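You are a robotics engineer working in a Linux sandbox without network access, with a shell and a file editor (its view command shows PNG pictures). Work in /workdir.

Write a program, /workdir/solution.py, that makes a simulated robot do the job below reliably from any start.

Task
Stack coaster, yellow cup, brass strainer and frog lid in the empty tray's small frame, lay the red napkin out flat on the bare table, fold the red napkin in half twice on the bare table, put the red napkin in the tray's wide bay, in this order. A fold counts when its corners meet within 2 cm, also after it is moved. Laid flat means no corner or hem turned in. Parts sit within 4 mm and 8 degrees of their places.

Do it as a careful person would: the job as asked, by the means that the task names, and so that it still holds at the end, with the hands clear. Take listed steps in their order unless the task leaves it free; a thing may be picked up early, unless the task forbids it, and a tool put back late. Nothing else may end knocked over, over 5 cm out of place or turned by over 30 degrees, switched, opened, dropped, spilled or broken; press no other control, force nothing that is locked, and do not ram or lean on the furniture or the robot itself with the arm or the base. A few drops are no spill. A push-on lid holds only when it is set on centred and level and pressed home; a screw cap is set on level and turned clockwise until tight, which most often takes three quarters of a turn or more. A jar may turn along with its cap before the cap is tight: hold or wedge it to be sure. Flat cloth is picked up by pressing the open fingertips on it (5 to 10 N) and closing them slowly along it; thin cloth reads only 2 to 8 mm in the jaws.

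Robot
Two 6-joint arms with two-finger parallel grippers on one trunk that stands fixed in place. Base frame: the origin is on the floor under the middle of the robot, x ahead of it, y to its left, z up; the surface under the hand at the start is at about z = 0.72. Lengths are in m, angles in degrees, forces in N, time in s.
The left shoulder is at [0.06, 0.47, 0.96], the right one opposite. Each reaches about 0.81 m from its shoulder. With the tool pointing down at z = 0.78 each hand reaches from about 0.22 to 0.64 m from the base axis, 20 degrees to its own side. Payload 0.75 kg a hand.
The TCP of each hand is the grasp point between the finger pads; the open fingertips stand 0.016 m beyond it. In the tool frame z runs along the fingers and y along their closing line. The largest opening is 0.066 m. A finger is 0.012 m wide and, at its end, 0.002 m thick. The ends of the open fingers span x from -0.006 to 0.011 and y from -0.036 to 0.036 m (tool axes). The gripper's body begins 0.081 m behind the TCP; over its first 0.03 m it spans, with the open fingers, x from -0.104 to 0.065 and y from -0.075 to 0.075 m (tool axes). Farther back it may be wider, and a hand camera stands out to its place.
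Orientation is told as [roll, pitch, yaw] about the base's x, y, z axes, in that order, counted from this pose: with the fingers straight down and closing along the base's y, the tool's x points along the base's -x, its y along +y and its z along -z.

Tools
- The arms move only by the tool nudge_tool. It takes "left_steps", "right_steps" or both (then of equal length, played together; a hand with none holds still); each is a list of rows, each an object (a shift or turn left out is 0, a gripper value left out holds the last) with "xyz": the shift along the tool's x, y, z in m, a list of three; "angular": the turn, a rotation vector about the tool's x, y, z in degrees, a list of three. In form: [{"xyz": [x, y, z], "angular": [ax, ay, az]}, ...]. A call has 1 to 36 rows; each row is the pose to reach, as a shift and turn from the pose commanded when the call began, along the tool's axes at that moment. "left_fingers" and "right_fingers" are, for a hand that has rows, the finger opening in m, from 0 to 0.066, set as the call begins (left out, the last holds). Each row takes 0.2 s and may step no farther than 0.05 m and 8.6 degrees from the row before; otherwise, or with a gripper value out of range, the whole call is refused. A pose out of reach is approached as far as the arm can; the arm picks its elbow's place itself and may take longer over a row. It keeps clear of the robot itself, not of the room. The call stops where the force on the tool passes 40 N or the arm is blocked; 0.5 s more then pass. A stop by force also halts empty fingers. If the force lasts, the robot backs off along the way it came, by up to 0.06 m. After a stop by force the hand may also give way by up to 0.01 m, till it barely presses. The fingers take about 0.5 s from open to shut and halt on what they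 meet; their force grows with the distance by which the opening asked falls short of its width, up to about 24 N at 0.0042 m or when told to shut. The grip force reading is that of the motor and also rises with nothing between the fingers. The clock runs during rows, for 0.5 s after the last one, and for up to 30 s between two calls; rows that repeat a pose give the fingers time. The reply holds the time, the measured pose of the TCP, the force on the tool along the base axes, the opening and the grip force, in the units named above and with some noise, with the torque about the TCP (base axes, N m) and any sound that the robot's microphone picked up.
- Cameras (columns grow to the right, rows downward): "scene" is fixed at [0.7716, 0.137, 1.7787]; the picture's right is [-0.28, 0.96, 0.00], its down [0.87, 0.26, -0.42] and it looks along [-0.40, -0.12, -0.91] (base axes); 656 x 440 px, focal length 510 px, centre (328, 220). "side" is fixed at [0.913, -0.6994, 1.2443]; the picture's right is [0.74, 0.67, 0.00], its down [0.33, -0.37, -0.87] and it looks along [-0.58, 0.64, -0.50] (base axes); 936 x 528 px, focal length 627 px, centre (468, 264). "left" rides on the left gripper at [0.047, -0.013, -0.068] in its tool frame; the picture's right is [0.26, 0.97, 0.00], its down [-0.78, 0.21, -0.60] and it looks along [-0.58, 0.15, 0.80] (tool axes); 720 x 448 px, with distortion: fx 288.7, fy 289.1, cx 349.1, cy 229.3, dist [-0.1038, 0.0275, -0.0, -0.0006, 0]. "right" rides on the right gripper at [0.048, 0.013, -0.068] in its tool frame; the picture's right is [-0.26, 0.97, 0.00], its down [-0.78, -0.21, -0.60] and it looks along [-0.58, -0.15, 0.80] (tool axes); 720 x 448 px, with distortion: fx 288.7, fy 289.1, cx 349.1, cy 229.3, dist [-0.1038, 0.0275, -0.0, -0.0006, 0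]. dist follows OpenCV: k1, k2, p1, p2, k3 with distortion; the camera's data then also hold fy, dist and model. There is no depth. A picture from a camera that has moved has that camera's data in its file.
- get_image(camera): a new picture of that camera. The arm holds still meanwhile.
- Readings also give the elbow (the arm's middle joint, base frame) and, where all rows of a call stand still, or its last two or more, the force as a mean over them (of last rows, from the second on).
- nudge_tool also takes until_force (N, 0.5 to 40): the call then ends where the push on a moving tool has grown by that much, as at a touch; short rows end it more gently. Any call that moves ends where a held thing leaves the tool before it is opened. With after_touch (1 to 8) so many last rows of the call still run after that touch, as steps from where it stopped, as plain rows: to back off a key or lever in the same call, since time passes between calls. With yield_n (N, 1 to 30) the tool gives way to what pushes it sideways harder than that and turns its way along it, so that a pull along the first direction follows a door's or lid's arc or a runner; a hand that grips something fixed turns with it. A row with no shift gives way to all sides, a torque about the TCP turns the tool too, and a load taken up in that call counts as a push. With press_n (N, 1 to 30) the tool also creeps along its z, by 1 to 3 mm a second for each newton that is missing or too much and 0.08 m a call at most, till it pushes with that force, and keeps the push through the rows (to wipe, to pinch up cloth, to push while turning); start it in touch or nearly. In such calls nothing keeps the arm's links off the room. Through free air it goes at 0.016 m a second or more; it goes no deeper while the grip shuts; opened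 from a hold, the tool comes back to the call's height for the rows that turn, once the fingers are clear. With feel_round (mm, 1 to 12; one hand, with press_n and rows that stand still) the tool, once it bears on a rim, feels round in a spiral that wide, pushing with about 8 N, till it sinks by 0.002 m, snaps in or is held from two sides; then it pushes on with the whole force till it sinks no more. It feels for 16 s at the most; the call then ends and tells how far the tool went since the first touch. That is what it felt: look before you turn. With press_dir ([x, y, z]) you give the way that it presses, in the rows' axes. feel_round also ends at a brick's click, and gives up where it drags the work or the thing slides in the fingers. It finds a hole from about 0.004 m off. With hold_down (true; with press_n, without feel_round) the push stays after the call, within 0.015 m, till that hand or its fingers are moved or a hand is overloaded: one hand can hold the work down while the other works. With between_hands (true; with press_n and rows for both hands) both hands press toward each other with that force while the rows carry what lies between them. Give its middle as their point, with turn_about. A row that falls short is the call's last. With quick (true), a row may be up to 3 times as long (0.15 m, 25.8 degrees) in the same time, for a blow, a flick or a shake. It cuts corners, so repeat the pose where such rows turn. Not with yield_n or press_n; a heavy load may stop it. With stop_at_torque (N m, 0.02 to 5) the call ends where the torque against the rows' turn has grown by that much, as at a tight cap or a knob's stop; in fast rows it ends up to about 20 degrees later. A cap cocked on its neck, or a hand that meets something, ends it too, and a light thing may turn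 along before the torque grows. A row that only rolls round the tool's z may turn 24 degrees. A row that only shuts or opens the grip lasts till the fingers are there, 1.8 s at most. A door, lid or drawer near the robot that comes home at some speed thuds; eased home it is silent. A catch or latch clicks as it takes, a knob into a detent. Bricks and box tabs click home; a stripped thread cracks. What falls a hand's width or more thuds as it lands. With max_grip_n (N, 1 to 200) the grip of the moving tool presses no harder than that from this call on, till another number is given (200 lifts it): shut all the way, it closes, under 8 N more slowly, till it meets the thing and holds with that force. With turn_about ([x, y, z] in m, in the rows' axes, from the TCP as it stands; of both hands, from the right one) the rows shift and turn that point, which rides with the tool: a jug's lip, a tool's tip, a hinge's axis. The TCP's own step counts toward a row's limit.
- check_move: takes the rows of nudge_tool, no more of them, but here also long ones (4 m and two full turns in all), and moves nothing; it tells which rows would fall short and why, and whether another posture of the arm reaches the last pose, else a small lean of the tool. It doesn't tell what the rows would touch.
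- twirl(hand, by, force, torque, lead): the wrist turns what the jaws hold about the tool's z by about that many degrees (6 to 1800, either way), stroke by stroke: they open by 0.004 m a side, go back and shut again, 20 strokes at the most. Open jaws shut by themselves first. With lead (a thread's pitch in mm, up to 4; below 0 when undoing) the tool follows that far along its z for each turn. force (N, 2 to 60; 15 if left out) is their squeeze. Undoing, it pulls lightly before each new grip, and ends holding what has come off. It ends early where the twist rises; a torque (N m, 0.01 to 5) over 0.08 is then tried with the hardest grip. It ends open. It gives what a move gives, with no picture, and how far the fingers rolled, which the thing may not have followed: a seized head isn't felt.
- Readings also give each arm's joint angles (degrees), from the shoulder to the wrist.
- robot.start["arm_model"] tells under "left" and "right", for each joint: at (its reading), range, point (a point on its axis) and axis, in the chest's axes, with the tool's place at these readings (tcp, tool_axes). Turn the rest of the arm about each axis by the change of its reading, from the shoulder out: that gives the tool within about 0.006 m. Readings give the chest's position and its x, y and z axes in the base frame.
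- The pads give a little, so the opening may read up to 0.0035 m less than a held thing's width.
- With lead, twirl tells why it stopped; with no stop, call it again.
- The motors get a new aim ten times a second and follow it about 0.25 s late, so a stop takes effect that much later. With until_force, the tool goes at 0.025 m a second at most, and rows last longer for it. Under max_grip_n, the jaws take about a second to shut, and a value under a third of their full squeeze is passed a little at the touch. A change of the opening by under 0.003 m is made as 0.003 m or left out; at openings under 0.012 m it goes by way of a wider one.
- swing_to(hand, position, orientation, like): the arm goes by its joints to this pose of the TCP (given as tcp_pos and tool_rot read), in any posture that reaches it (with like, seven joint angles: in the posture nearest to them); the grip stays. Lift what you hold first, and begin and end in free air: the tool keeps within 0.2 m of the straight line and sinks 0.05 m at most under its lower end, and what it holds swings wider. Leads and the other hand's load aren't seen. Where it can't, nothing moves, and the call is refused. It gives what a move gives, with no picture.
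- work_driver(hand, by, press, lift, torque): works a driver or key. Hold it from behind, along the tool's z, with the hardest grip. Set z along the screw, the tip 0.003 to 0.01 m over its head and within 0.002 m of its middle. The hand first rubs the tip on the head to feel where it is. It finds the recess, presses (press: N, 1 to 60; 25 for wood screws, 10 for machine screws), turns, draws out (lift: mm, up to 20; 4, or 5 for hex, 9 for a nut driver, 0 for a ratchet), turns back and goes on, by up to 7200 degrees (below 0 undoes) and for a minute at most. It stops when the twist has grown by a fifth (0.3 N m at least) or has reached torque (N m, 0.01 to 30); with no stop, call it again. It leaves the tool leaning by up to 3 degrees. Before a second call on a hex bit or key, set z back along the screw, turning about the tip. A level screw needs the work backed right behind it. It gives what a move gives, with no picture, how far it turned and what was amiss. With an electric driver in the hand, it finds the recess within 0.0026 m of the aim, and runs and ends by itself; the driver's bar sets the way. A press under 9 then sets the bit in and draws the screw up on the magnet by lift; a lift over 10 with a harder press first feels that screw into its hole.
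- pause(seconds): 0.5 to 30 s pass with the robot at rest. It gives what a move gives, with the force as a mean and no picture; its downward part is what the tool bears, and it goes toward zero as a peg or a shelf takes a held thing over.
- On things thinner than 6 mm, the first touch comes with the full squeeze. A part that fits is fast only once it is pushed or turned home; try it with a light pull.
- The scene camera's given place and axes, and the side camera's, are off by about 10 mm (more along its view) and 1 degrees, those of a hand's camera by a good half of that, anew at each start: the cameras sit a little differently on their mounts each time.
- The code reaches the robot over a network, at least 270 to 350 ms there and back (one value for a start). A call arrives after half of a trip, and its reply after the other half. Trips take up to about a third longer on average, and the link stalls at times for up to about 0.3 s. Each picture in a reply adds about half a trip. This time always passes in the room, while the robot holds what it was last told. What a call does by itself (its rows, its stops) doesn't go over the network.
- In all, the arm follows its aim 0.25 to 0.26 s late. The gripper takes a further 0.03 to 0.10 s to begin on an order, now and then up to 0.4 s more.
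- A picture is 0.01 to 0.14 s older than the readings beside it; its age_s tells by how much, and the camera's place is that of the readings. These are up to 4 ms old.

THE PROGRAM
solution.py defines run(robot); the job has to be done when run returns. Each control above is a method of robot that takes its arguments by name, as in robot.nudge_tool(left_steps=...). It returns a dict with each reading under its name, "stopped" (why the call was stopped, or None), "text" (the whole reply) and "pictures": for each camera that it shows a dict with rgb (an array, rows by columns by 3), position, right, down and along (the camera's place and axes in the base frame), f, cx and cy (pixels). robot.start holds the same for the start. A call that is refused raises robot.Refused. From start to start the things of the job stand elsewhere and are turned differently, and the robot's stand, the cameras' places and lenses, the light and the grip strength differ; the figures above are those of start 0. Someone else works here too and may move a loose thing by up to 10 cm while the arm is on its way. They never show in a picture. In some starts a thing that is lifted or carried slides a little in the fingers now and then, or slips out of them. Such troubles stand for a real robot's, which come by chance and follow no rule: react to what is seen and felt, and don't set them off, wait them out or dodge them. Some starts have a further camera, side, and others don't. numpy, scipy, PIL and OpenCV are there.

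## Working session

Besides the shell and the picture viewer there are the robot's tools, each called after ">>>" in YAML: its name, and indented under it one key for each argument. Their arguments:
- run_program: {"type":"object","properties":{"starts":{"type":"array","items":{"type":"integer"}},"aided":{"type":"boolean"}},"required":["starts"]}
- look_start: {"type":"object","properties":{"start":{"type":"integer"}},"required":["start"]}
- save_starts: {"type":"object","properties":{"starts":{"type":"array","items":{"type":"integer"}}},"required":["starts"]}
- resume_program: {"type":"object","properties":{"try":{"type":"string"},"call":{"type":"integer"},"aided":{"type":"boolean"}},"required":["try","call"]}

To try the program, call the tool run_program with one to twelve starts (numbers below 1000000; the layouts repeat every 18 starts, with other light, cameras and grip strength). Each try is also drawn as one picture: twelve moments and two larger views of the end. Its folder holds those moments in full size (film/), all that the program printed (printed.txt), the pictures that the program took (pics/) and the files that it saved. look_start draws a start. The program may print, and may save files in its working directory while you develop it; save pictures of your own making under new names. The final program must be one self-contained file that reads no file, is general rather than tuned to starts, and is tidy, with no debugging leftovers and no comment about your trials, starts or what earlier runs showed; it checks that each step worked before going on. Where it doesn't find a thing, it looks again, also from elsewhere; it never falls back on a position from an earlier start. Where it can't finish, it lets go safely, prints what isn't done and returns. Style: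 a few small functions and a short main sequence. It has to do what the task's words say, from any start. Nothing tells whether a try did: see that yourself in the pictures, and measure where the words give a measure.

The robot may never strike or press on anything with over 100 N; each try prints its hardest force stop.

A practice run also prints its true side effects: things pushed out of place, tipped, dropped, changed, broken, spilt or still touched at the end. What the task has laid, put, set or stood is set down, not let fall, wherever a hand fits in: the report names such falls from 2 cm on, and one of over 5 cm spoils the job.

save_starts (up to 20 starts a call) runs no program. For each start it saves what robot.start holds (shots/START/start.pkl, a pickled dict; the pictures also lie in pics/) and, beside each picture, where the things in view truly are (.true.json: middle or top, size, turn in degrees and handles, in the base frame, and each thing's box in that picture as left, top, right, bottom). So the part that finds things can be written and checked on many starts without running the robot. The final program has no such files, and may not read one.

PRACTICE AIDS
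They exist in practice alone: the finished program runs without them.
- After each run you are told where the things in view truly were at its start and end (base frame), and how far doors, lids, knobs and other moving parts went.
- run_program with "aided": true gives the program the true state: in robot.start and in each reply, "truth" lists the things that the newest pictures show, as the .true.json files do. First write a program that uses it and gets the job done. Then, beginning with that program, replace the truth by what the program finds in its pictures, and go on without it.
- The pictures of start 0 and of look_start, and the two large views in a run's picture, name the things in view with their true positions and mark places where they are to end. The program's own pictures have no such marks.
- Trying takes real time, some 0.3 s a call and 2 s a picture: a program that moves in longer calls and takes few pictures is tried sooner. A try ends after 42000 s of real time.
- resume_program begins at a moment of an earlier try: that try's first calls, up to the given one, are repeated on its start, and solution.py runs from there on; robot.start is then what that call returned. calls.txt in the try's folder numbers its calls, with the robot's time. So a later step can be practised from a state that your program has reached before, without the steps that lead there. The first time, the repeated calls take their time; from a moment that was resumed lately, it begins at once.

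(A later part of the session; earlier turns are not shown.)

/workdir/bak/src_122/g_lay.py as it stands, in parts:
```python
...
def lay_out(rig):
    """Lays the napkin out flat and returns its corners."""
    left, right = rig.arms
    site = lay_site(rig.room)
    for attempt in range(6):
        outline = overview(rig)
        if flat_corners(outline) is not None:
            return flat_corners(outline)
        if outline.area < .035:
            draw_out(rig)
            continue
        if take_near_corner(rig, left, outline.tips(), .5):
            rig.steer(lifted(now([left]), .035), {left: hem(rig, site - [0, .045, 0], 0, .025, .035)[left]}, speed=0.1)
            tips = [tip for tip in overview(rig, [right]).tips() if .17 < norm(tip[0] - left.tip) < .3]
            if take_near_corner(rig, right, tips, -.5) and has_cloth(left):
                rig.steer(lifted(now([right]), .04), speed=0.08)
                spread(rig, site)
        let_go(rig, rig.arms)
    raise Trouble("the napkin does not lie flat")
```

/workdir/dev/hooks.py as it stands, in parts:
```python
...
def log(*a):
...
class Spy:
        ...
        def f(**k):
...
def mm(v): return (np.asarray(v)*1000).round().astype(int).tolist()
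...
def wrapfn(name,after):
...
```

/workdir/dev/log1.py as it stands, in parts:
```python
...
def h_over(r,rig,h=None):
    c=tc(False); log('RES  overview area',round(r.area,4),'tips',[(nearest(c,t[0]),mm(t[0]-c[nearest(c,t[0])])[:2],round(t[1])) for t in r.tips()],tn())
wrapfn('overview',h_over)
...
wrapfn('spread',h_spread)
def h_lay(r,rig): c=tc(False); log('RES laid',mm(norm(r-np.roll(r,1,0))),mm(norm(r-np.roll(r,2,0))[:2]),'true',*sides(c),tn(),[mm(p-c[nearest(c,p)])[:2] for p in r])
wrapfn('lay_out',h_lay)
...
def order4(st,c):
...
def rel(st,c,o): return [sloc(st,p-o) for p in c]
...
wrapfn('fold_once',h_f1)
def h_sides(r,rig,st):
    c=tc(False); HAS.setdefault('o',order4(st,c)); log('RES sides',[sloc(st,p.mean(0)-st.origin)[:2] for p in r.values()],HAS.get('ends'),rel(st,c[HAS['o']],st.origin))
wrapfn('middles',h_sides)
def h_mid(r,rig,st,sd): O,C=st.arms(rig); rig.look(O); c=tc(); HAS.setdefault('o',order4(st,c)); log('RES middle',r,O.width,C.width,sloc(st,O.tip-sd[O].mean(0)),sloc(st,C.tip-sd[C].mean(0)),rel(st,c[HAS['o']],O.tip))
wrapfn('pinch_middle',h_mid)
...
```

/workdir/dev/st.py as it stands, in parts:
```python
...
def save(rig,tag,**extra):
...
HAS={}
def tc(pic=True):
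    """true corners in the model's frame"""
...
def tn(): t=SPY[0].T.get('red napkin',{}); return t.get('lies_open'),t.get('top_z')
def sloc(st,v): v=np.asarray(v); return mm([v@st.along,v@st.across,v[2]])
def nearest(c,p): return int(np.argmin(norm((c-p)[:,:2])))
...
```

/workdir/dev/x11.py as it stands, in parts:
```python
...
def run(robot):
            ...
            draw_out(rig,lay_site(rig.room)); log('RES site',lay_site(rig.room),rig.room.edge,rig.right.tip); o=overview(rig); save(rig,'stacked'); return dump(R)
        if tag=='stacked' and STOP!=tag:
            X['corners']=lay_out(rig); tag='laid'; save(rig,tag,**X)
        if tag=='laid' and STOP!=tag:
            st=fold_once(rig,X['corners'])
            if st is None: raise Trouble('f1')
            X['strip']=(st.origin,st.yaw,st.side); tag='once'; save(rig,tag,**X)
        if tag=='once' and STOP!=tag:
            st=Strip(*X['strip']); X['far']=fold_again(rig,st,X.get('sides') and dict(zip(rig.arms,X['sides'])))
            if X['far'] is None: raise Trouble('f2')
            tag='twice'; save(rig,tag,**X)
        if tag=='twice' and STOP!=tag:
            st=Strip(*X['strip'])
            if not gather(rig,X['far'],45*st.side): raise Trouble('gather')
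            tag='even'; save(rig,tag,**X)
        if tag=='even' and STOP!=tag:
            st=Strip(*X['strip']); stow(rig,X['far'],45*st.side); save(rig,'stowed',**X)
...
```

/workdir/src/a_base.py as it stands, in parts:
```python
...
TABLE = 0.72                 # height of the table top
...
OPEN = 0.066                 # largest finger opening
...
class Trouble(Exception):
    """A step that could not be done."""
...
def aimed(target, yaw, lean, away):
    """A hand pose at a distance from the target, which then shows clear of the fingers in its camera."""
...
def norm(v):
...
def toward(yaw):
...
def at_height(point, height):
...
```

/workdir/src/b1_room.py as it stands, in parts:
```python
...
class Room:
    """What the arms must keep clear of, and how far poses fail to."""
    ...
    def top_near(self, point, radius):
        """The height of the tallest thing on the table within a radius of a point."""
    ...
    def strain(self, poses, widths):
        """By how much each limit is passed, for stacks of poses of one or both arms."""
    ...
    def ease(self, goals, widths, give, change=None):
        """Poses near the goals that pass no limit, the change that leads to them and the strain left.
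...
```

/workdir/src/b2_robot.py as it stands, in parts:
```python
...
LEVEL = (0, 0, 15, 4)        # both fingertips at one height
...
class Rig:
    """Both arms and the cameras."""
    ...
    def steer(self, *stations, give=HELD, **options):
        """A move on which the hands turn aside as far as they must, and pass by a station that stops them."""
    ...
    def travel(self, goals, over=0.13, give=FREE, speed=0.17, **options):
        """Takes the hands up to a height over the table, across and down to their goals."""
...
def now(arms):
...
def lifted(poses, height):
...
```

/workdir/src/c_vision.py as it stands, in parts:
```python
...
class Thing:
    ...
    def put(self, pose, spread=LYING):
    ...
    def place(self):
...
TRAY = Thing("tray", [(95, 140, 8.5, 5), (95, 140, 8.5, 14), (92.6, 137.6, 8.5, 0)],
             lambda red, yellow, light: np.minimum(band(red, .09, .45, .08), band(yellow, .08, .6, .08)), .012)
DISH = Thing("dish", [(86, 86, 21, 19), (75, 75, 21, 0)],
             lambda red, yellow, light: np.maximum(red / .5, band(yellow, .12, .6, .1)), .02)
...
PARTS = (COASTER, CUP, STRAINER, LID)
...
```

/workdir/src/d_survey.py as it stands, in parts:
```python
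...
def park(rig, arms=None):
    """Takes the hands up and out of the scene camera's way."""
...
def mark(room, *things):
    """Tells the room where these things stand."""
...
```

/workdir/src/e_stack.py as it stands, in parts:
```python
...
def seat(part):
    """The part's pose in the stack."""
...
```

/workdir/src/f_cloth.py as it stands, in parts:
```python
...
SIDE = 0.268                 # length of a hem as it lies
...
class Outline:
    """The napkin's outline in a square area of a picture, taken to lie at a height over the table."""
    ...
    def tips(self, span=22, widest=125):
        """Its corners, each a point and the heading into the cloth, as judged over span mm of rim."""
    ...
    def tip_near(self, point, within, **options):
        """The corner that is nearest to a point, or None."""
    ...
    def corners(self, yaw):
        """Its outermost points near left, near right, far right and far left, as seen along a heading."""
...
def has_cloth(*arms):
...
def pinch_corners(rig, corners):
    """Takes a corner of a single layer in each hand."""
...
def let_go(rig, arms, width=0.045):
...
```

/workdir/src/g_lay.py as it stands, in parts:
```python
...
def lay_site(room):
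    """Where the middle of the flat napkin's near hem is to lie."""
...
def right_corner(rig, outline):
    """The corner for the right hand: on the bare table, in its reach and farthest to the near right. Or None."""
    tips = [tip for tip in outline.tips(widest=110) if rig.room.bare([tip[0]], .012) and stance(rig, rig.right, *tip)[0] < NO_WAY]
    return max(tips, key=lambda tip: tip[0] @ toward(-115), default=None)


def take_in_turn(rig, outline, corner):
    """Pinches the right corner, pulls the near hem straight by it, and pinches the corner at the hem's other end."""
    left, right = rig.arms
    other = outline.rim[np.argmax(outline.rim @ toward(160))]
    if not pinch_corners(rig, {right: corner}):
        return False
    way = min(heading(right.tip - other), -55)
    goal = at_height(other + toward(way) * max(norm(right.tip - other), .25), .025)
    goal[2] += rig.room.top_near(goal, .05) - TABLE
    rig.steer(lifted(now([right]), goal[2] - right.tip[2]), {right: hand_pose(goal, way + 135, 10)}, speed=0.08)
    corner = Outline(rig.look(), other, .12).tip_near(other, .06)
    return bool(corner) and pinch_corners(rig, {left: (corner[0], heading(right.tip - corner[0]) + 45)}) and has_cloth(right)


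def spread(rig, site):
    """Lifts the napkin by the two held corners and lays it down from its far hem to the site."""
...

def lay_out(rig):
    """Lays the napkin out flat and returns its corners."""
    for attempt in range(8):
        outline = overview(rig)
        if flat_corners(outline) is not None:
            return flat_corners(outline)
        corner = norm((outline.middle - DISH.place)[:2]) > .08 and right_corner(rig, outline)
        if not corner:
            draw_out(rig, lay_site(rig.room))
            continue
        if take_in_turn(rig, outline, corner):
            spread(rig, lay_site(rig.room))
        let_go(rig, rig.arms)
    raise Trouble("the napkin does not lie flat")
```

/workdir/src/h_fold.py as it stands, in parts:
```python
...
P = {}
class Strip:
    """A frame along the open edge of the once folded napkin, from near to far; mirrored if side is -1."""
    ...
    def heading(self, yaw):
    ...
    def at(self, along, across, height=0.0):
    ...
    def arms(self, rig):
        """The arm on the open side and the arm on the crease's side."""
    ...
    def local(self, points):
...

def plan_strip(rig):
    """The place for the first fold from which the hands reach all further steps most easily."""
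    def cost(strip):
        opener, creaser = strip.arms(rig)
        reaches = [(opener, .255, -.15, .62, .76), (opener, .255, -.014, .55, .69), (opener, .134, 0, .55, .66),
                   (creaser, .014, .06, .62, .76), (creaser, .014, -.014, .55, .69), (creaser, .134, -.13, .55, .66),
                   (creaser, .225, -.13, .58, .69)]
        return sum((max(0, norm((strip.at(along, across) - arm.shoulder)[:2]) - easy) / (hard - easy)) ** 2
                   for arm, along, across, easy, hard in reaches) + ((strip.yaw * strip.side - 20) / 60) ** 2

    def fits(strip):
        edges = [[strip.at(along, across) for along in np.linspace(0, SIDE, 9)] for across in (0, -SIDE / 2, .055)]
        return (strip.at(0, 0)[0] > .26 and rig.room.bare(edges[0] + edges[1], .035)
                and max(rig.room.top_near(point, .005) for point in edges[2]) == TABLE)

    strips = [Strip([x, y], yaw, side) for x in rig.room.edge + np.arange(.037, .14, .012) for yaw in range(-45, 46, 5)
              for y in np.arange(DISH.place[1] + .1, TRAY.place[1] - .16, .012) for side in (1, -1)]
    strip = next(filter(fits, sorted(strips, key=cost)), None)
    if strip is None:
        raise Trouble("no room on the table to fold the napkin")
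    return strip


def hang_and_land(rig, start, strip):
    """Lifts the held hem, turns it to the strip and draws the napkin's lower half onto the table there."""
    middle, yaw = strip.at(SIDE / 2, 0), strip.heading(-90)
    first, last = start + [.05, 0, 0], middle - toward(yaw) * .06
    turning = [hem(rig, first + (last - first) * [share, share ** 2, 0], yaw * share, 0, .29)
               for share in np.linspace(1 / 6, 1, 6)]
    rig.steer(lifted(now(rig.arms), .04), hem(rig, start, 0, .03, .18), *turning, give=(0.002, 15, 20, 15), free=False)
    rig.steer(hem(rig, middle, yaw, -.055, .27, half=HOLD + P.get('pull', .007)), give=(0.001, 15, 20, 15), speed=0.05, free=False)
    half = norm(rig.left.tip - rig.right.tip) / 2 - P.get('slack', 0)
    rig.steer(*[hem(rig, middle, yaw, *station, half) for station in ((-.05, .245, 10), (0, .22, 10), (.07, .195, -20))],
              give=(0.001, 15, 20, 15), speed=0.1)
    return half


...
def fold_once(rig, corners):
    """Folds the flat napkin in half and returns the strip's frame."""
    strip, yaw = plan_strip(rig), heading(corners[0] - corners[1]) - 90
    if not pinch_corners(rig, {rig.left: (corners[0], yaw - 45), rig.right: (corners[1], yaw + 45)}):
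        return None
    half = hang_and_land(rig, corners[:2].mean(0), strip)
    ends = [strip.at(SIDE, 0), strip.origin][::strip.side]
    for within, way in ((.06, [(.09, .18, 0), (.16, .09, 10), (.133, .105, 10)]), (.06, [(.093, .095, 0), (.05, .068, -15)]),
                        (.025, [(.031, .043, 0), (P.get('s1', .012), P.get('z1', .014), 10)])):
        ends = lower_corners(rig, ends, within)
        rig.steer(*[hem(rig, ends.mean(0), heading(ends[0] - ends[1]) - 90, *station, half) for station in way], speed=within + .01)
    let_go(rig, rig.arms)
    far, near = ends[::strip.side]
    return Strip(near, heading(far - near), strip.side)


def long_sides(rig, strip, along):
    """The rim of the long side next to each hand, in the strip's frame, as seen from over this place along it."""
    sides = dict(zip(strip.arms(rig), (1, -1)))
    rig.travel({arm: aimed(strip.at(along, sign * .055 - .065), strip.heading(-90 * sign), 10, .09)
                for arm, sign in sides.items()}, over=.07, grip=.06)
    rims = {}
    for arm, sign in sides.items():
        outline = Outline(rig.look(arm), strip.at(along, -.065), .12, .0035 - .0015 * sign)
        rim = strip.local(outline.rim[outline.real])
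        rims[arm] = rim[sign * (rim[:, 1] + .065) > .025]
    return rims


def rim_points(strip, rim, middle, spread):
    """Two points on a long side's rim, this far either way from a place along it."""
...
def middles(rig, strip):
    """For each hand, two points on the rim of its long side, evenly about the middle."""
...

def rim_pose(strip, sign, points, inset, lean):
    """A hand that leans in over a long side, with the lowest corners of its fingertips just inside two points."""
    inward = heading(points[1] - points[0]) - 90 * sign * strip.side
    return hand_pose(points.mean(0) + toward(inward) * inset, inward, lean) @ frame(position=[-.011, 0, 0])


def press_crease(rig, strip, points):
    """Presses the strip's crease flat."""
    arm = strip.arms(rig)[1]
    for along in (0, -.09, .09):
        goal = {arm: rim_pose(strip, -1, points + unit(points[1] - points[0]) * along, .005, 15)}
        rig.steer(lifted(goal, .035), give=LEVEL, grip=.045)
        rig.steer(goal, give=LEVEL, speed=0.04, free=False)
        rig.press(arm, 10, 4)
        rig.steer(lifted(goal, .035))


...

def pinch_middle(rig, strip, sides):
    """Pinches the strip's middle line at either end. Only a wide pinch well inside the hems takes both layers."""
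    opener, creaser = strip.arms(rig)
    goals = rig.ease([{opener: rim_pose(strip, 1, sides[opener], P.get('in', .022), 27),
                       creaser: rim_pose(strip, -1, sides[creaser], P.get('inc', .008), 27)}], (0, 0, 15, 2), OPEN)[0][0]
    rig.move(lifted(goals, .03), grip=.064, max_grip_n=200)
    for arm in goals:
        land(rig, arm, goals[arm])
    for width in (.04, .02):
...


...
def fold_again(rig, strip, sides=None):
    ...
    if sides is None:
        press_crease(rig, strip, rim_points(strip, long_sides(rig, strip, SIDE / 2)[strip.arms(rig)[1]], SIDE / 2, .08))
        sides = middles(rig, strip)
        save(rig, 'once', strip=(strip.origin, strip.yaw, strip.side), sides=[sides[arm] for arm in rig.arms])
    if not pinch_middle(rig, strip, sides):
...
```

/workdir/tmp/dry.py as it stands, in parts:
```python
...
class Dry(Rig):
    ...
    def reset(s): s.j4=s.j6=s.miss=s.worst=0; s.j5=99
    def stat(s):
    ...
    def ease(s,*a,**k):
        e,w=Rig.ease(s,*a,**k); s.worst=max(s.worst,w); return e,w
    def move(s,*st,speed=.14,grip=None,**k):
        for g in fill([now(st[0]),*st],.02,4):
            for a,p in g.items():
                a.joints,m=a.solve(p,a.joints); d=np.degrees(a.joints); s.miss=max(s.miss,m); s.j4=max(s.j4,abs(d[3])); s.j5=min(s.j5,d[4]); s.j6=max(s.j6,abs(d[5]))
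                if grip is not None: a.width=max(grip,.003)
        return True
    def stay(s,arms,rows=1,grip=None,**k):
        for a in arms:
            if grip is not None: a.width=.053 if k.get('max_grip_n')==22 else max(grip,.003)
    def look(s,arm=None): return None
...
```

View /workdir/tmp/v.png

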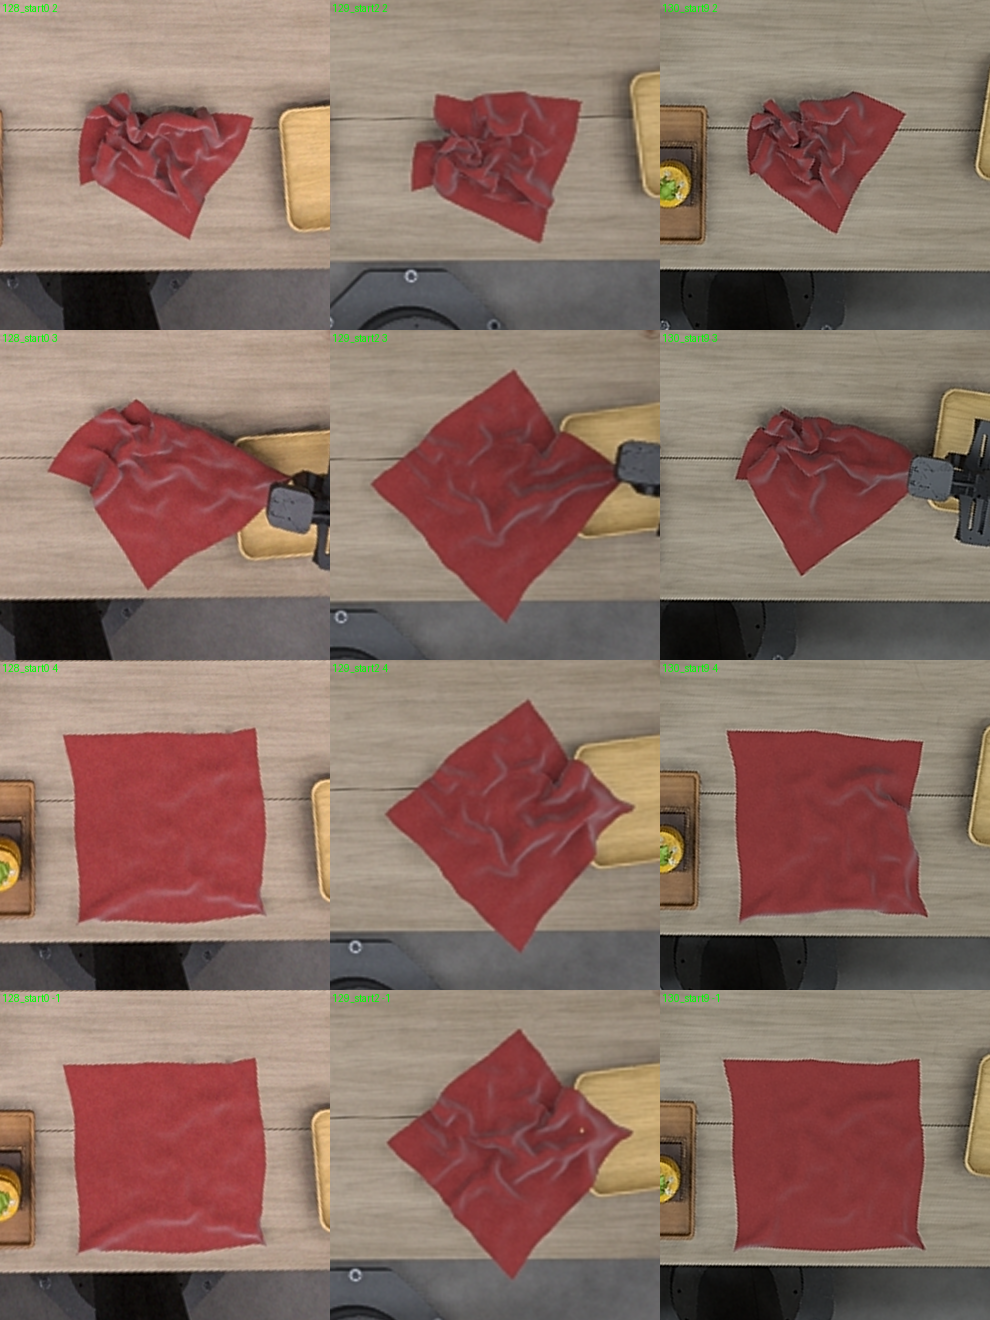

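```bash
cd /workdir && python3 - <<'E'
s=open('src/g_lay.py').read()
s=s.replace("tip[0] @ toward(-115)","tip[0] @ toward(-98)")
s=s.replace("other = outline.rim[np.argmax(outline.rim @ toward(160))]","other = outline.rim[np.argmax(outline.rim @ toward(heading(corner[0] - outline.middle) - 85))]")
s=s.replace('''def lay_out(rig):''','''def trails_flat(rig, site):
    """Whether the napkin lies stretched out beyond the hands, with both far corners sharp."""
    outline = Outline(rig.look(), site + [SIDE / 2, 0, 0], .22)
    far = [outline.tip_near(site + [.25, side * SIDE / 2, 0], .05, span=16, widest=115) for side in (1, -1)]
    return all(far) and norm(far[0][0] - far[1][0]) > .25 and all(
        norm(tip - arm.tip) > .236 for (tip, _), arm in zip(far, rig.arms))


def lay_out(rig):''')
s=s.replace('''        if take_in_turn(rig, outline, corner):
            spread(rig, lay_site(rig.room))
''','''        site = lay_site(rig.room)
        for _ in range(3 * take_in_turn(rig, outline, corner)):
            spread(rig, site)
            if not has_cloth(*rig.arms) or trails_flat(rig, site):
                break
''')
open('src/g_lay.py','w').write(s)
s=open('dev/log1.py').read()
s=s.replace("def h_lay(","""def h_trail(r,rig,site):
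    o=Outline(rig.look(), site + [SIDE / 2, 0, 0], .22); f=[o.tip_near(site + [.25, side * SIDE / 2, 0], .05, span=16, widest=115) for side in (1, -1)]
    log('RES trails',r,all(f) and mm([norm(f[0][0]-f[1][0])]+[norm(t[0]-a.tip) for t,a in zip(f,rig.arms)]))
wrapfn('trails_flat',h_trail)
def h_lay(""")
s=s.replace("""log('RES  overview area',round(r.area,4),'tips',[(nearest(c,t[0]),mm(t[0]-c[nearest(c,t[0])])[:2],round(t[1])) for t in r.tips()],tn())""","""log('RES  overview area',round(r.area,4),tn())""")
open('dev/log1.py','w').write(s)
E
cat > tmp/dry2.py <<'E'
import sys; sys.path.insert(0,'tmp')
from dry import *
import lib
lib.HAS={}; lib.mm=lambda v:v; lib.save=lambda *a,**k:None
def close_ups(rig,corners,width):
    rig.travel({arm: aimed(at_height(tip, 0), yaw, -5, .08) for arm, (tip, yaw) in corners.items()}, over=.1, grip=width); return corners
lib.close_ups=close_ups; lib.lower_corners=lambda rig,g,w:np.array(g)
class FO:
    def __init__(s,view,mid,half,h=0): s.rim=s.pts(mid); s.real=np.ones(len(s.rim),bool); s.area=.01
lib.Outline=FO
def rect(o,a,b):
    t=np.linspace(0,1,250)[:,None]; return np.vstack([o+a*t,o+a+b*t,o+b+a*t,o+b*t])
for n in map(int,sys.argv[1:] or range(18)):
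    r=Dry(n); o=[]
    def step(name,f,*a):
        try: v=f(r,*a); o.append(name+' '+r.stat()); return v
        except Trouble as e: o.append(name+' !!'+str(e)[:12]+r.stat()); raise
    try:
        for p in PARTS: p.put(seat(p))
        mark(r.room,*PARTS); park(r); site=lay_site(r.room); C=np.array([site+[-.012,.134,0],site+[-.012,-.134,0]])
        pinch_corners(r,{r.left:(C[0],-45),r.right:(C[1],45)}); r.reset()
        step('spread',spread,site); let_go(r,r.arms); park(r); r.reset()
        st=step('f1',fold_once,C); o.append(f"[{st.origin[0]:.2f},{st.origin[1]:.2f},{st.yaw:.0f},{st.side}]")
        FO.pts=lambda s,m:rect(st.origin,st.along*SIDE,-st.across*.13)
        sd=step('see',long_sides,st,SIDE/2); step('iron',press_crease,st,rim_points(st,sd[st.arms(r)[1]],SIDE/2,.08))
        sd=step('mid',middles,st); g=step('f2',fold_again,st,sd)
        FO.pts=lambda s,m:rect(g,np.array([-.13,0,0]),np.array([0,-.13*st.side,0]))
        step('gather',gather,g,45*st.side); step('stow',stow,g,45*st.side)
    except Trouble as e: pass
    print(n,' | '.join(o))
E
time python3 tmp/dry2.py 2>&1 | tail -20
```

```text
0 spread 42/24/51 | f1 28/24/72 | [0.29,-0.08,45,1] | see 19/43/103 | iron !!no clear way25/54/108 S17
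1 spread 41/24/50 | f1 50/18/116 | [0.29,0.05,10,1] | see 18/40/105 | iron 56/40/95 | mid 20/38/69 | f2 87/18/139 | gather 62/27/116 | stow 45/18/109
2 spread 38/30/47 | f1 !!no clear way17/31/61 S34
3 spread 45/23/57 | f1 !!no clear way34/22/111 S25
4 spread 43/24/52 | f1 32/23/71 | [0.29,-0.09,45,1] | see 19/43/104 | iron !!no clear way24/53/109 S12
5 spread 45/23/55 | f1 30/22/71 | [0.29,0.09,-45,-1] | see 19/42/104 | iron !!no clear way24/53/110 S10
6 spread 40/24/49 | f1 22/24/110 | [0.27,-0.06,-10,-1] | see 19/39/109 | iron 46/38/88 | mid 20/35/67 | f2 103/25/150 S8 | gather 75/26/126 | stow 49/18/72
7 spread 42/24/52 | f1 31/23/71 | [0.29,-0.08,45,1] | see 19/43/104 | iron !!no clear way24/53/109 S13
8 spread 42/24/51 | f1 31/23/71 | [0.29,-0.09,45,1] | see 19/43/104 | iron !!no clear way24/53/109 S12
9 spread 58/19/73 | f1 25/21/117 | [0.29,-0.09,0,-1] | see 21/43/116 | iron !!no clear way25/48/72 S13
10 spread 58/19/73 | f1 24/21/118 | [0.29,-0.10,0,-1] | see 21/43/117 | iron !!no clear way25/49/71 S12
11 spread 58/19/73 | f1 25/21/111 | [0.29,0.09,5,1] | see 21/44/110 | iron 53/41/89 | mid 21/36/63 | f2 67/17/116 | gather 43/24/114 | stow 62/19/110
12 spread 80/18/82 | f1 !!no clear way19/24/59 S54
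13 spread 56/19/70 | f1 34/19/106 | [0.29,0.06,10,1] | see 19/41/105 | iron 55/40/94 | mid 21/37/70 | f2 84/14/130 | gather 59/28/116 | stow 62/19/110
14 spread 55/19/68 | f1 38/20/73 | [0.29,0.11,-45,-1] | see 20/40/106 | iron !!no clear way24/51/114 S15
15 spread 44/24/55 | f1 !!no clear way14/23/69 S17
16 spread 52/19/64 | f1 22/25/110 | [0.27,-0.06,-10,-1] | see 19/39/109 | iron 46/38/88 | mid 20/35/67 | f2 103/26/153 S8 | gather 77/27/129 | stow 33/18/49
17 spread 39/24/48 | f1 25/25/75 | [0.27,-0.09,45,1] | see 20/39/104 | iron !!no clear way24/49/110 S22
real	0m57.131s
user	0m57.065s
sys	0m0.160s
```

```bash
cd /workdir
python3 - <<'E'
s=open('src/h_fold.py').read()
a=s.index('def plan_strip'); b=s.index('def hang_and_land')
s=s[:a]+'''def plan_strip(rig):
    """The place for the first fold from which the hands reach all further steps most easily."""
    def cost(strip):
        opener, creaser = strip.arms(rig)
        reaches = [(opener, .255, -.15, .63, .765), (opener, .255, -.014, .55, .71), (opener, .134, .08, .47, .58),
                   (creaser, .014, .055, .63, .765), (creaser, .014, -.014, .55, .71), (creaser, .134, -.226, .47, .58)]
        return sum((max(0, norm((strip.at(along, across) - arm.shoulder)[:2]) - easy) / (hard - easy)) ** 3
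                   for arm, along, across, easy, hard in reaches) + (strip.yaw / 150) ** 2

    def fits(strip):
        edges = [[strip.at(along, across) for along in np.linspace(0, SIDE, 9)] for across in (0, -SIDE / 2, .055)]
        return (min(edges[0][0][0], edges[1][0][0]) > max(rig.room.edge + .018, .26) and
                max(rig.room.top_near(point, margin) for edge, margin in zip(edges, (.035, .035, .005)) for point in edge) == TABLE)

    strips = [Strip([x, y], yaw, side) for x in rig.room.edge + np.arange(.02, .11, .01) for yaw in range(-30, 31, 5)
              for y in np.arange(DISH.place[1] + .1, TRAY.place[1] - .16, .01) for side in (1, -1)]
    strip = next(filter(fits, sorted(strips, key=cost)), None)
    if strip is None:
        raise Trouble("no room on the table to fold the napkin")
    return strip


'''+s[b:]
s=s.replace("(.16, .09, 10), (.133, .105, 10)","(.153, .097, 10), (.133, .105, 10)")
s=s.replace('''        rig.steer(lifted(goal, .035), give=LEVEL, grip=.045)
        rig.steer(goal''','''        if rig.ease([goal], LEVEL, .045, alone=True)[1] > .002:
            continue
        rig.steer(lifted(goal, .035), give=LEVEL, grip=.045)
        rig.steer(goal''')
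open('src/h_fold.py','w').write(s)
s=open('tmp/dry2.py').read()
s=s.replace('''st=step('f1',fold_once,C); o.append(f"[{st.origin[0]:.2f},{st.origin[1]:.2f},{st.yaw:.0f},{st.side}]")''','''st=plan_strip(r); O,Cr=st.arms(r); o.append(f"[{st.origin[0]:.2f},{st.origin[1]:.2f},{st.yaw:.0f},{st.side}]"+str([int(1000*norm((st.at(*p)-a.shoulder)[:2])) for a,*p in ((O,.255,-.15),(O,.255,-.014),(O,.134,.08),(Cr,.014,.055),(Cr,.014,-.014),(Cr,.134,-.226))])); st=step('f1',fold_once,C)''')
open('tmp/dry2.py','w').write(s)
E
time python3 tmp/dry2.py 2>&1 | tail -20
```

```text
0 spread 42/24/51 | [0.28,0.09,5,1][698, 599, 446, 658, 597, 508] | f1 24/24/112 | see 21/42/111 | iron 43/39/81 | mid 19/34/61 | f2 87/18/138 | gather 61/27/116 | stow 45/18/109
1 spread 41/24/50 | [0.28,0.10,5,1][697, 598, 445, 660, 599, 510] | f1 24/24/113 | see 21/42/111 | iron 44/39/82 | mid 19/34/61 | f2 87/18/139 | gather 62/27/116 | stow 45/18/109
2 spread 38/30/47 | [0.38,0.11,0,1][768, 685, 532, 713, 653, 571] | f1 !!no clear way35/31/110 S20
3 spread 45/23/57 | [0.33,0.11,0,1][730, 642, 489, 693, 631, 534] | f1 33/19/115 | see !!no clear way0/99/0 S9
4 spread 43/24/52 | [0.28,-0.09,-5,-1][701, 600, 448, 656, 594, 507] | f1 23/23/114 | see 21/41/113 | iron 42/39/81 | mid 19/35/61 | f2 101/24/146 | gather 73/27/121 | stow 45/18/71
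5 spread 45/23/55 | [0.28,-0.09,-5,-1][699, 599, 447, 657, 596, 508] | f1 23/22/114 | see 21/42/113 | iron 43/39/81 | mid 19/34/61 | f2 81/13/123 | gather 57/28/96 | stow 62/19/102
6 spread 40/24/49 | [0.27,-0.09,-5,-1][690, 589, 437, 657, 595, 503] | f1 23/24/118 | see 21/40/117 | iron 38/38/77 | mid 18/33/60 | f2 87/17/134 | gather 63/28/107 | stow 49/18/72
7 spread 42/24/52 | [0.28,0.09,5,1][700, 600, 448, 657, 595, 507] | f1 24/23/112 | see 21/42/111 | iron 42/39/81 | mid 18/35/61 | f2 87/18/139 | gather 62/27/116 | stow 45/18/109
8 spread 42/24/51 | [0.28,-0.09,-5,-1][698, 598, 446, 659, 598, 509] | f1 23/23/114 | see 21/42/113 | iron 44/39/82 | mid 19/34/61 | f2 100/22/144 | gather 70/27/118 | stow 45/18/72
9 spread 58/19/73 | [0.28,-0.10,-5,-1][695, 596, 443, 662, 600, 511] | f1 23/21/114 | see 21/42/113 | iron !!no clear way25/51/73 S8
10 spread 58/19/73 | [0.28,-0.09,-5,-1][698, 598, 446, 660, 598, 509] | f1 23/21/114 | see 21/42/113 | iron !!no clear way25/50/74 S10
11 spread 58/19/73 | [0.28,0.10,5,1][695, 596, 444, 662, 600, 511] | f1 23/21/112 | see 21/43/111 | iron 44/39/81 | mid 19/34/61 | f2 67/17/116 | gather 43/24/114 | stow 62/19/110
12 spread 80/18/82 | [0.38,0.11,0,1][766, 683, 530, 715, 655, 573] | f1 !!no clear way35/24/110 S18
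13 spread 56/19/70 | [0.28,0.09,5,1][699, 599, 447, 657, 596, 508] | f1 23/23/112 | see 20/42/111 | iron 42/39/81 | mid 18/35/61 | f2 84/14/130 | gather 59/28/116 | stow 62/19/110
14 spread 55/19/68 | [0.28,0.10,5,1][696, 596, 444, 662, 601, 512] | f1 23/24/113 | see 21/43/111 | iron 45/39/83 | mid 19/34/61 | f2 85/15/132 | gather 60/29/116 | stow 62/19/109
15 spread 44/24/55 | [0.33,0.11,0,1][731, 643, 490, 691, 629, 532] | f1 34/18/115 | see !!no clear way0/99/0 S9
16 spread 52/19/64 | [0.27,-0.09,-5,-1][690, 590, 437, 657, 595, 503] | f1 23/25/118 | see 21/40/117 | iron 38/38/77 | mid 18/33/60 | f2 103/25/148 S4 | gather 73/27/123 | stow 33/18/49
17 spread 39/24/48 | [0.27,-0.09,-5,-1][692, 591, 439, 654, 592, 501] | f1 23/25/118 | see 21/40/117 | iron 36/38/76 | mid 18/34/60 | f2 91/18/135 | gather 62/28/108 | stow 60/19/93
real	1m22.617s
user	1m22.604s
sys	0m0.115s
```

```bash
cd /workdir && cat >> tmp/dry.py <<'E'
E
python3 - <<'E'
s=open('/workdir/tmp/dry.py').read()
s=s.replace("""        e,w=Rig.ease(s,*a,**k); s.worst=max(s.worst,w); return e,w""","""        e,w=Rig.ease(s,*a,**k); s.worst=max(s.worst,w)
        if w>.003 and not k.get('alone') and os.environ.get('V'):
            for i,g in enumerate(e):
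                G={**now(s.arms),**g}; P={x:p[None] for x,p in G.items()}; W={x:x.width for x in G}; t=s.room.strain(P,W)[0]
                if t.max()>.003:
                    nb=len(Room.RADII); names=['span','near','bend','roll','wedge']+['table']*(nb-6)+[f'{b}{j}' for b in s.room.boxes for j in range(nb)]
                    names=[x.side[0]+':'+n for x in G for n in names]+[f'arms{j}' for j in range(nb)]
                    print('   ',i,len(e),[(names[j],round(t[j]*1000)) for j in np.argsort(-t)[:3]],[(p[:3,3].round(3).tolist(),round(heading(p[:3,1])-90),round(np.degrees(np.arccos(-p[2,2]))),round(heading(p[:3,2]))) for p in G.values()])
        return e,w""").replace("import sys;","import sys,os;")
open('/workdir/tmp/dry.py','w').write(s)
E
V=1 python3 tmp/dry2.py 2 3 9 16 2>&1 | tail -40 | cut -c1-220
```

```text
    6 9 [('l:span', 7), ('l:wedge', 2), ('arms25', 0)] [([0.639, -0.025, 0.846], -173, 66, -23), ([0.383, -0.025, 0.846], -46, 7, 7)]
    7 9 [('l:span', 20), ('l:wedge', 3), ('r:lid29', 0)] [([0.639, -0.046, 0.818], -175, 65, -27), ([0.383, -0.046, 0.818], -46, 9, -22)]
    8 9 [('l:span', 9), ('l:wedge', 4), ('arms25', 0)] [([0.639, -0.026, 0.826], -172, 65, -24), ([0.383, -0.026, 0.826], -45, 12, -17)]
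2 spread 38/30/47 | [0.38,0.11,0,1][768, 685, 532, 713, 653, 571] | f1 !!no clear way35/31/110 S20
    8 14 [('arms21', 4), ('r:span', 2), ('r:lid29', 0)] [([0.502, 0.119, 0.801], -112, 16, -61), ([0.42, 0.004, 0.8], 37, 12, 107)]
    9 14 [('arms21', 9), ('arms22', 4), ('arms20', 0)] [([0.491, 0.121, 0.8], -115, 10, -11), ([0.431, -0.007, 0.805], 53, 12, 104)]
    10 14 [('arms21', 5), ('arms22', 3), ('arms20', 0)] [([0.48, 0.123, 0.801], -111, 10, 11), ([0.441, -0.017, 0.806], 65, 12, 106)]
3 spread 45/23/57 | [0.33,0.11,0,1][730, 642, 489, 693, 631, 534] | f1 33/19/115 | see !!no clear way0/99/0 S9
    0 3 [('l:lid18', 8), ('arms22', 5), ('arms21', 0)] [([0.391, 0.008, 0.76], -111, 20, -126), ([0.409, -0.128, 0.806], 85, 15, 86)]
9 spread 58/19/73 | [0.28,-0.10,-5,-1][695, 596, 443, 662, 600, 511] | f1 23/21/114 | see 21/42/113 | iron !!no clear way25/51/73 S8
    0 1 [('arms21', 4), ('r:table', 2), ('r:table', 2)] [([0.418, 0.004, 0.727], -96, 8, -96), ([0.411, -0.076, 0.727], 85, 53, 85)]
16 spread 52/19/64 | [0.27,-0.09,-5,-1][690, 590, 437, 657, 595, 503] | f1 23/25/118 | see 21/40/117 | iron 38/38/77 | mid 18/33/60 | f2 103/25/148 S4 | gather 73/27/123 | stow 33/18/49
```

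```bash
cd /workdir && python3 - <<'E'
s=open('src/h_fold.py').read()
a=s.index('def long_sides'); b=s.index('def rim_pose')
s=s[:a]+'''def long_side(rig, strip, sign, along):
    """The rim of the open side (sign 1) or of the crease (-1) in the strip's frame, as the hand on that side sees it."""
    arm = strip.arms(rig)[sign < 0]
    park(rig, [strip.arms(rig)[sign > 0]])
    rig.travel({arm: aimed(strip.at(along, sign * .055 - .065), strip.heading(-90 * sign), 0, .09)}, over=.07, grip=.06)
    outline = Outline(rig.look(arm), strip.at(along, -.065), .12, .0035 - .0015 * sign)
    rim = strip.local(outline.rim[outline.real])
    return rim[sign * (rim[:, 1] + .065) > .025]


def rim_points(strip, rim, middle, spread):
    """Two points on a long side's rim, this far either way from a place along it."""
    near = rim[np.abs(rim[:, 0] - middle) < spread + .008]
    if len(near) < 40:
        raise Trouble("the folded napkin is not where it was laid")
    line = np.polyfit(*near.T, 1)
    return np.array([strip.at(along, np.polyval(line, along), .002) for along in (middle - spread, middle + spread)])


def middle_of(rig, strip, sign):
    """Two points on the rim of a long side, evenly about its middle."""
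    near, far, between_ = (long_side(rig, strip, sign, along) for along in (.015, SIDE - .015, SIDE / 2))
    ends = [max(rim, key=lambda point: point @ [way, .3 * sign], default=[0])[0] for rim, way in ((near, -1), (far, 1))]
    HAS.setdefault('ends', []).append(mm(ends))
    return rim_points(strip, between_, np.mean(ends) + P.get('mid', .008), .027)


'''+s[b:]
s=s.replace('''        if rig.ease([goal], LEVEL, .045, alone=True)[1] > .002:''','''        if rig.ease([goal, lifted(goal, .035)], LEVEL, .045)[1] > .002:''')
s=s.replace('''def pinch_middle(rig, strip, sides):
    """Pinches the strip's middle line at either end. Only a wide pinch well inside the hems takes both layers."""
    opener, creaser = strip.arms(rig)
    goals = rig.ease([{opener: rim_pose(strip, 1, sides[opener], P.get('in', .022), 27),
                       creaser: rim_pose(strip, -1, sides[creaser], P.get('inc', .008), 27)}], (0, 0, 15, 2), OPEN)[0][0]
    rig.move(lifted(goals, .03), grip=.064, max_grip_n=200)
''','''def middle_grips(rig, strip, sides):
    """Both hands' poses at the ends of the strip's middle line, and their strain. Only well inside do hems come along."""
    poses = {arm: rim_pose(strip, sign, points, inset, 27)
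             for arm, sign, points, inset in zip(strip.arms(rig), (1, -1), sides, (P.get('in', .022), P.get('inc', .008)))}
    (goals,), strain = rig.ease([poses], (0, 0, 15, 2), OPEN)
    return goals, strain


def pinch_middle(rig, strip, sides):
    """Pinches the strip's middle line at either end, so widely that both layers rise between the fingers."""
    opener, creaser = strip.arms(rig)
    goals = middle_grips(rig, strip, sides)[0]
    rig.travel(lifted(goals, .04), over=.06, grip=.064, max_grip_n=200)
''')
s=s.replace('''        press_crease(rig, strip, rim_points(strip, long_sides(rig, strip, SIDE / 2)[strip.arms(rig)[1]], SIDE / 2, .08))
        sides = middles(rig, strip)
        save(rig, 'once', strip=(strip.origin, strip.yaw, strip.side), sides=[sides[arm] for arm in rig.arms])''','''        press_crease(rig, strip, rim_points(strip, long_side(rig, strip, -1, SIDE / 2), SIDE / 2, .08))
        sides = [middle_of(rig, strip, sign) for sign in (-1, 1)][::-1]
        save(rig, 'once', strip=(strip.origin, strip.yaw, strip.side), sides=sides)''')
s=s.replace('''        return (min(edges[0][0][0], edges[1][0][0]) > max(rig.room.edge + .018, .26) and
                max(rig.room.top_near(point, margin) for edge, margin in zip(edges, (.035, .035, .005)) for point in edge) == TABLE)''','''        tops = [rig.room.top_near(point, margin) for edge, margin in zip(edges, (.035, .035, .005)) for point in edge]
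        return (min(edges[0][0][0], edges[1][0][0]) > max(rig.room.edge + .018, .26) and max(tops) == TABLE
                and middle_grips(rig, strip, np.array(edges)[:2, 3:6:2])[1] < .0005)''')
s=s.replace('''for station in way], speed=within + .01)''','''for station in way],
                  give=(.003 * (within > .05), 15, 20, 15), speed=within + .01)''')
open('src/h_fold.py','w').write(s)
s=open('tmp/dry2.py').read()
s=s.replace('''sd=step('see',long_sides,st,SIDE/2); step('iron',press_crease,st,rim_points(st,sd[st.arms(r)[1]],SIDE/2,.08))
        sd=step('mid',middles,st);''','''sd=step('see',long_side,st,-1,SIDE/2); step('iron',press_crease,st,rim_points(st,sd,SIDE/2,.08))
        sd=[step('mid',middle_of,st,k) for k in (-1,1)][::-1];''')
s=s.replace("st=plan_strip(r); O","st=plan_strip(r); r.reset(); lib.plan_strip=lambda r:st; O")
open('tmp/dry2.py','w').write(s)
s=open('dev/log1.py').read()
s=s.replace("""def h_sides(r,rig,st):
    c=tc(False); HAS.setdefault('o',order4(st,c)); log('RES sides',[sloc(st,p.mean(0)-st.origin)[:2] for p in r.values()],HAS.get('ends'),rel(st,c[HAS['o']],st.origin))
wrapfn('middles',h_sides)""","""def h_sides(r,rig,st,sign):
    c=tc(False); HAS.setdefault('o',order4(st,c)); log('RES side',sign,sloc(st,r.mean(0)-st.origin)[:2],HAS['ends'][-1],rel(st,c[HAS['o']],st.origin) if sign>0 else '')
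wrapfn('middle_of',h_sides)""").replace("sd[O].mean(0)","sd[0].mean(0)").replace("sd[C].mean(0)","sd[1].mean(0)")
open('dev/log1.py','w').write(s)
s=open('dev/x11.py').read()
s=s.replace("X.get('sides') and dict(zip(rig.arms,X['sides']))","X.get('sides')")
open('dev/x11.py','w').write(s)
E
time V=1 python3 tmp/dry2.py 0 2 3 6 9 10 12 16 17 2>&1 | tail -40 | cut -c1-260
```

```text
0 spread 42/24/51 | [0.28,0.09,5,1][698, 599, 446, 658, 597, 508] | f1 24/24/112 | see 10/60/111 | iron 43/39/81 | mid 19/50/61 | mid 1/55/49 | f2 87/18/139 | gather 61/27/116 | stow 45/18/109
    7 9 [('l:span', 11), ('arms25', 3), ('l:wedge', 1)] [([0.63, -0.038, 0.82], -175, 64, -25), ([0.383, -0.046, 0.818], -45, 10, -25)]
2 spread 38/30/47 | [0.38,0.11,0,1][768, 685, 532, 713, 653, 571] | f1 !!no clear way35/31/110 S11
    0 2 [('r:span', 7), ('r:dish18', 2), ('r:dish19', 0)] [([0.16, 0.22, 0.97], -70, 0, -90), ([0.551, -0.005, 0.725], 82, 41, 82)]
3 spread 45/23/57 | [0.33,0.11,0,1][730, 642, 489, 693, 631, 534] | f1 33/19/115 | see 9/53/112 | iron 14/44/51 S7 | mid 12/42/50 | mid 2/57/56 | f2 79/18/129 | gather 54/27/112 | stow 47/20/104
6 spread 40/24/49 | [0.27,-0.09,-5,-1][690, 589, 437, 657, 595, 503] | f1 23/24/118 | see 12/61/117 | iron 38/38/77 | mid 18/52/60 | mid 0/54/48 | f2 87/17/134 | gather 63/28/108 | stow 49/18/72
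    0 1 [('l:cup18', 9), ('arms21', 8), ('l:strainer18', 7)] [([0.421, 0.007, 0.725], -102, 25, -102), ([0.413, -0.077, 0.725], 85, 33, 85)]
    0 1 [('l:lid18', 6), ('l:strainer18', 6), ('l:cup18', 4)] [([0.411, 0.009, 0.725], -91, 14, -91), ([0.411, -0.075, 0.725], -270, 47, 90)]
    0 1 [('l:lid18', 16), ('l:strainer18', 15), ('l:cup18', 10)] [([0.411, 0.019, 0.725], -95, 13, -95), ([0.411, -0.065, 0.725], -270, 47, 90)]
9 spread 58/19/73 | [0.28,-0.11,-5,-1][688, 590, 437, 672, 610, 518] | f1 23/21/115 | see 11/61/114 | iron 50/41/86 | mid 20/48/61 | mid 1/54/49 | f2 85/18/138 | gather 58/27/108 | stow 23/18/35
    0 1 [('l:cup18', 9), ('arms21', 9), ('l:strainer18', 8)] [([0.421, 0.01, 0.725], -102, 25, -102), ([0.413, -0.074, 0.725], 85, 33, 85)]
    0 1 [('l:lid18', 8), ('l:strainer18', 8), ('l:cup18', 5)] [([0.411, 0.012, 0.725], -92, 13, -92), ([0.411, -0.072, 0.725], -270, 48, 90)]
    0 1 [('arms21', 7), ('l:cup18', 6), ('l:strainer18', 5)] [([0.421, 0.0, 0.725], -102, 27, -102), ([0.413, -0.084, 0.725], 85, 32, 85)]
    0 1 [('l:strainer18', 26), ('l:lid18', 23), ('l:cup18', 22)] [([0.411, 0.022, 0.725], -96, 21, -96), ([0.411, -0.062, 0.725], 90, 38, 90)]
10 spread 58/19/73 | [0.28,-0.12,0,-1][684, 593, 440, 688, 624, 508] | f1 23/21/120 | see 11/59/119 | iron 35/40/70 | mid 17/50/54 | mid 0/52/54 | f2 85/18/138 | gather 58/27/108 | stow 23/18/34
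    7 9 [('l:span', 11), ('l:wedge', 3), ('arms25', 0)] [([0.631, -0.036, 0.819], -174, 64, -25), ([0.383, -0.043, 0.818], -46, 10, -21)]
12 spread 80/18/82 | [0.38,0.11,0,1][766, 683, 530, 715, 655, 573] | f1 !!no clear way35/24/110 S11
    0 1 [('arms21', 4), ('r:table', 2), ('r:table', 2)] [([0.418, 0.004, 0.727], -96, 8, -96), ([0.411, -0.076, 0.727], 85, 53, 85)]
16 spread 52/19/64 | [0.27,-0.09,-5,-1][690, 590, 437, 657, 595, 503] | f1 23/25/118 | see 12/61/116 | iron 38/38/77 | mid 18/52/60 | mid 0/54/48 | f2 103/27/150 S4 | gather 76/27/126 | stow 33/18/49
17 spread 39/24/48 | [0.27,-0.09,-5,-1][692, 591, 439, 654, 592, 501] | f1 23/25/118 | see 12/61/117 | iron 36/38/76 | mid 18/53/60 | mid 0/55/47 | f2 91/18/135 | gather 62/28/108 | stow 60/19/93
real	0m40.867s
user	0m40.753s
sys	0m0.088s
```

```bash
cd /workdir && python3 - <<'E'
s=open('src/h_fold.py').read()
s=s.replace("(opener, .255, -.15, .63, .765)","(opener, .255, -.15, .63, .75)").replace("give=(.003 * (within > .05), 15, 20, 15)","give=(.006 * (within > .05), 15, 20, 15)")
s=s.replace("for across in (0, -SIDE / 2, .055)]","for across in (0, -.126, .055)]").replace("zip(edges, (.035, .035, .005))","zip(edges, (.035, .043, .005))").replace("max(rig.room.edge + .018, .26)","max(rig.room.edge + .018, .265)")
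s=s.replace("rim_pose(strip, sign, points, inset, 27)","rim_pose(strip, sign, points, inset, 30)")
open('src/h_fold.py','w').write(s)
E
time V=1 python3 tmp/dry2.py 0 2 3 9 10 12 15 16 2>&1 | grep -v "^    0 1 " | tail -40 | cut -c1-260
```

```text
0 spread 42/24/51 | [0.28,-0.10,-5,-1][695, 596, 444, 662, 600, 511] | f1 23/24/114 | see 11/60/113 | iron 45/39/83 | mid 19/50/61 | mid 1/55/48 | f2 80/14/122 | gather 55/28/95 | stow 45/18/71
    7 9 [('r:span', 3), ('r:wedge', 3), ('r:roll', 1)] [([0.383, 0.04, 0.818], 45, 10, 37), ([0.625, 0.028, 0.821], -220, 61, 57)]
    0 2 [('l:span', 41), ('l:table', 1), ('l:table', 1)] [([0.601, 0.001, 0.725], -84, 51, -84), ([0.16, -0.22, 0.97], 70, 0, 83)]
2 spread 38/30/47 | [0.38,-0.11,0,-1][764, 681, 529, 718, 658, 575] | f1 67/8/163 S3 | see 15/39/112 | iron 36/47/72 S41 | mid 12/27/54 | mid 3/47/58 | f2 86/18/142 | gather 66/26/119 | stow 36/26/69
    0 2 [('r:span', 7), ('r:dish18', 2), ('r:dish19', 0)] [([0.16, 0.22, 0.97], -70, 0, -89), ([0.551, -0.005, 0.725], 82, 41, 82)]
3 spread 45/23/57 | [0.33,0.11,0,1][730, 642, 489, 693, 631, 534] | f1 33/21/115 | see 9/53/112 | iron 14/44/51 S7 | mid 12/42/50 | mid 2/57/56 | f2 62/18/110 | gather 39/26/112 | stow 47/20/104
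9 spread 58/19/73 | [0.28,-0.11,-5,-1][688, 590, 437, 672, 610, 518] | f1 23/21/115 | see 11/61/114 | iron 50/41/86 | mid 20/48/61 | mid 1/54/49 | f2 85/18/137 | gather 57/27/107 | stow 23/18/35
10 spread 58/19/73 | [0.28,-0.11,0,-1][692, 599, 446, 679, 615, 501] | f1 23/21/119 | see 11/59/118 | iron 31/38/68 | mid 17/52/54 | mid 1/53/53 | f2 90/20/144 | gather 62/28/115 | stow 23/18/34
    7 9 [('l:span', 4), ('l:wedge', 2), ('arms25', 1)] [([0.624, -0.03, 0.821], -170, 62, -26), ([0.383, -0.043, 0.818], -44, 11, -25)]
    0 2 [('r:span', 48), ('r:dish18', 5), ('r:dish19', 4)] [([0.16, 0.22, 0.97], -70, 0, -79), ([0.601, -0.004, 0.725], 82, 42, 82)]
    1 2 [('r:span', 3), ('r:dish18', 1), ('r:lid28', 0)] [([0.16, 0.22, 0.97], -70, 0, -79), ([0.601, -0.004, 0.76], 73, 58, 73)]
12 spread 80/18/82 | [0.38,0.11,0,1][766, 683, 530, 715, 655, 573] | f1 70/18/110 S4 | see 15/38/109 | iron 35/48/71 S48 | mid 12/28/53 | mid 4/47/60 | f2 78/18/130 | gather 55/27/108 | stow 39/28/100
15 spread 44/24/55 | [0.33,0.11,0,1][731, 643, 490, 691, 629, 532] | f1 34/20/115 | see 9/53/112 | iron 61/41/92 | mid 22/42/61 | mid 1/57/56 | f2 61/18/110 | gather 39/26/112 | stow 47/20/104
16 spread 52/19/64 | [0.27,-0.09,-5,-1][690, 590, 437, 657, 595, 503] | f1 23/25/118 | see 12/61/117 | iron 38/38/77 | mid 18/52/60 | mid 0/54/48 | f2 78/18/120 | gather 42/24/81 | stow 33/18/49
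real	0m41.317s
user	0m41.303s
sys	0m0.080s
```

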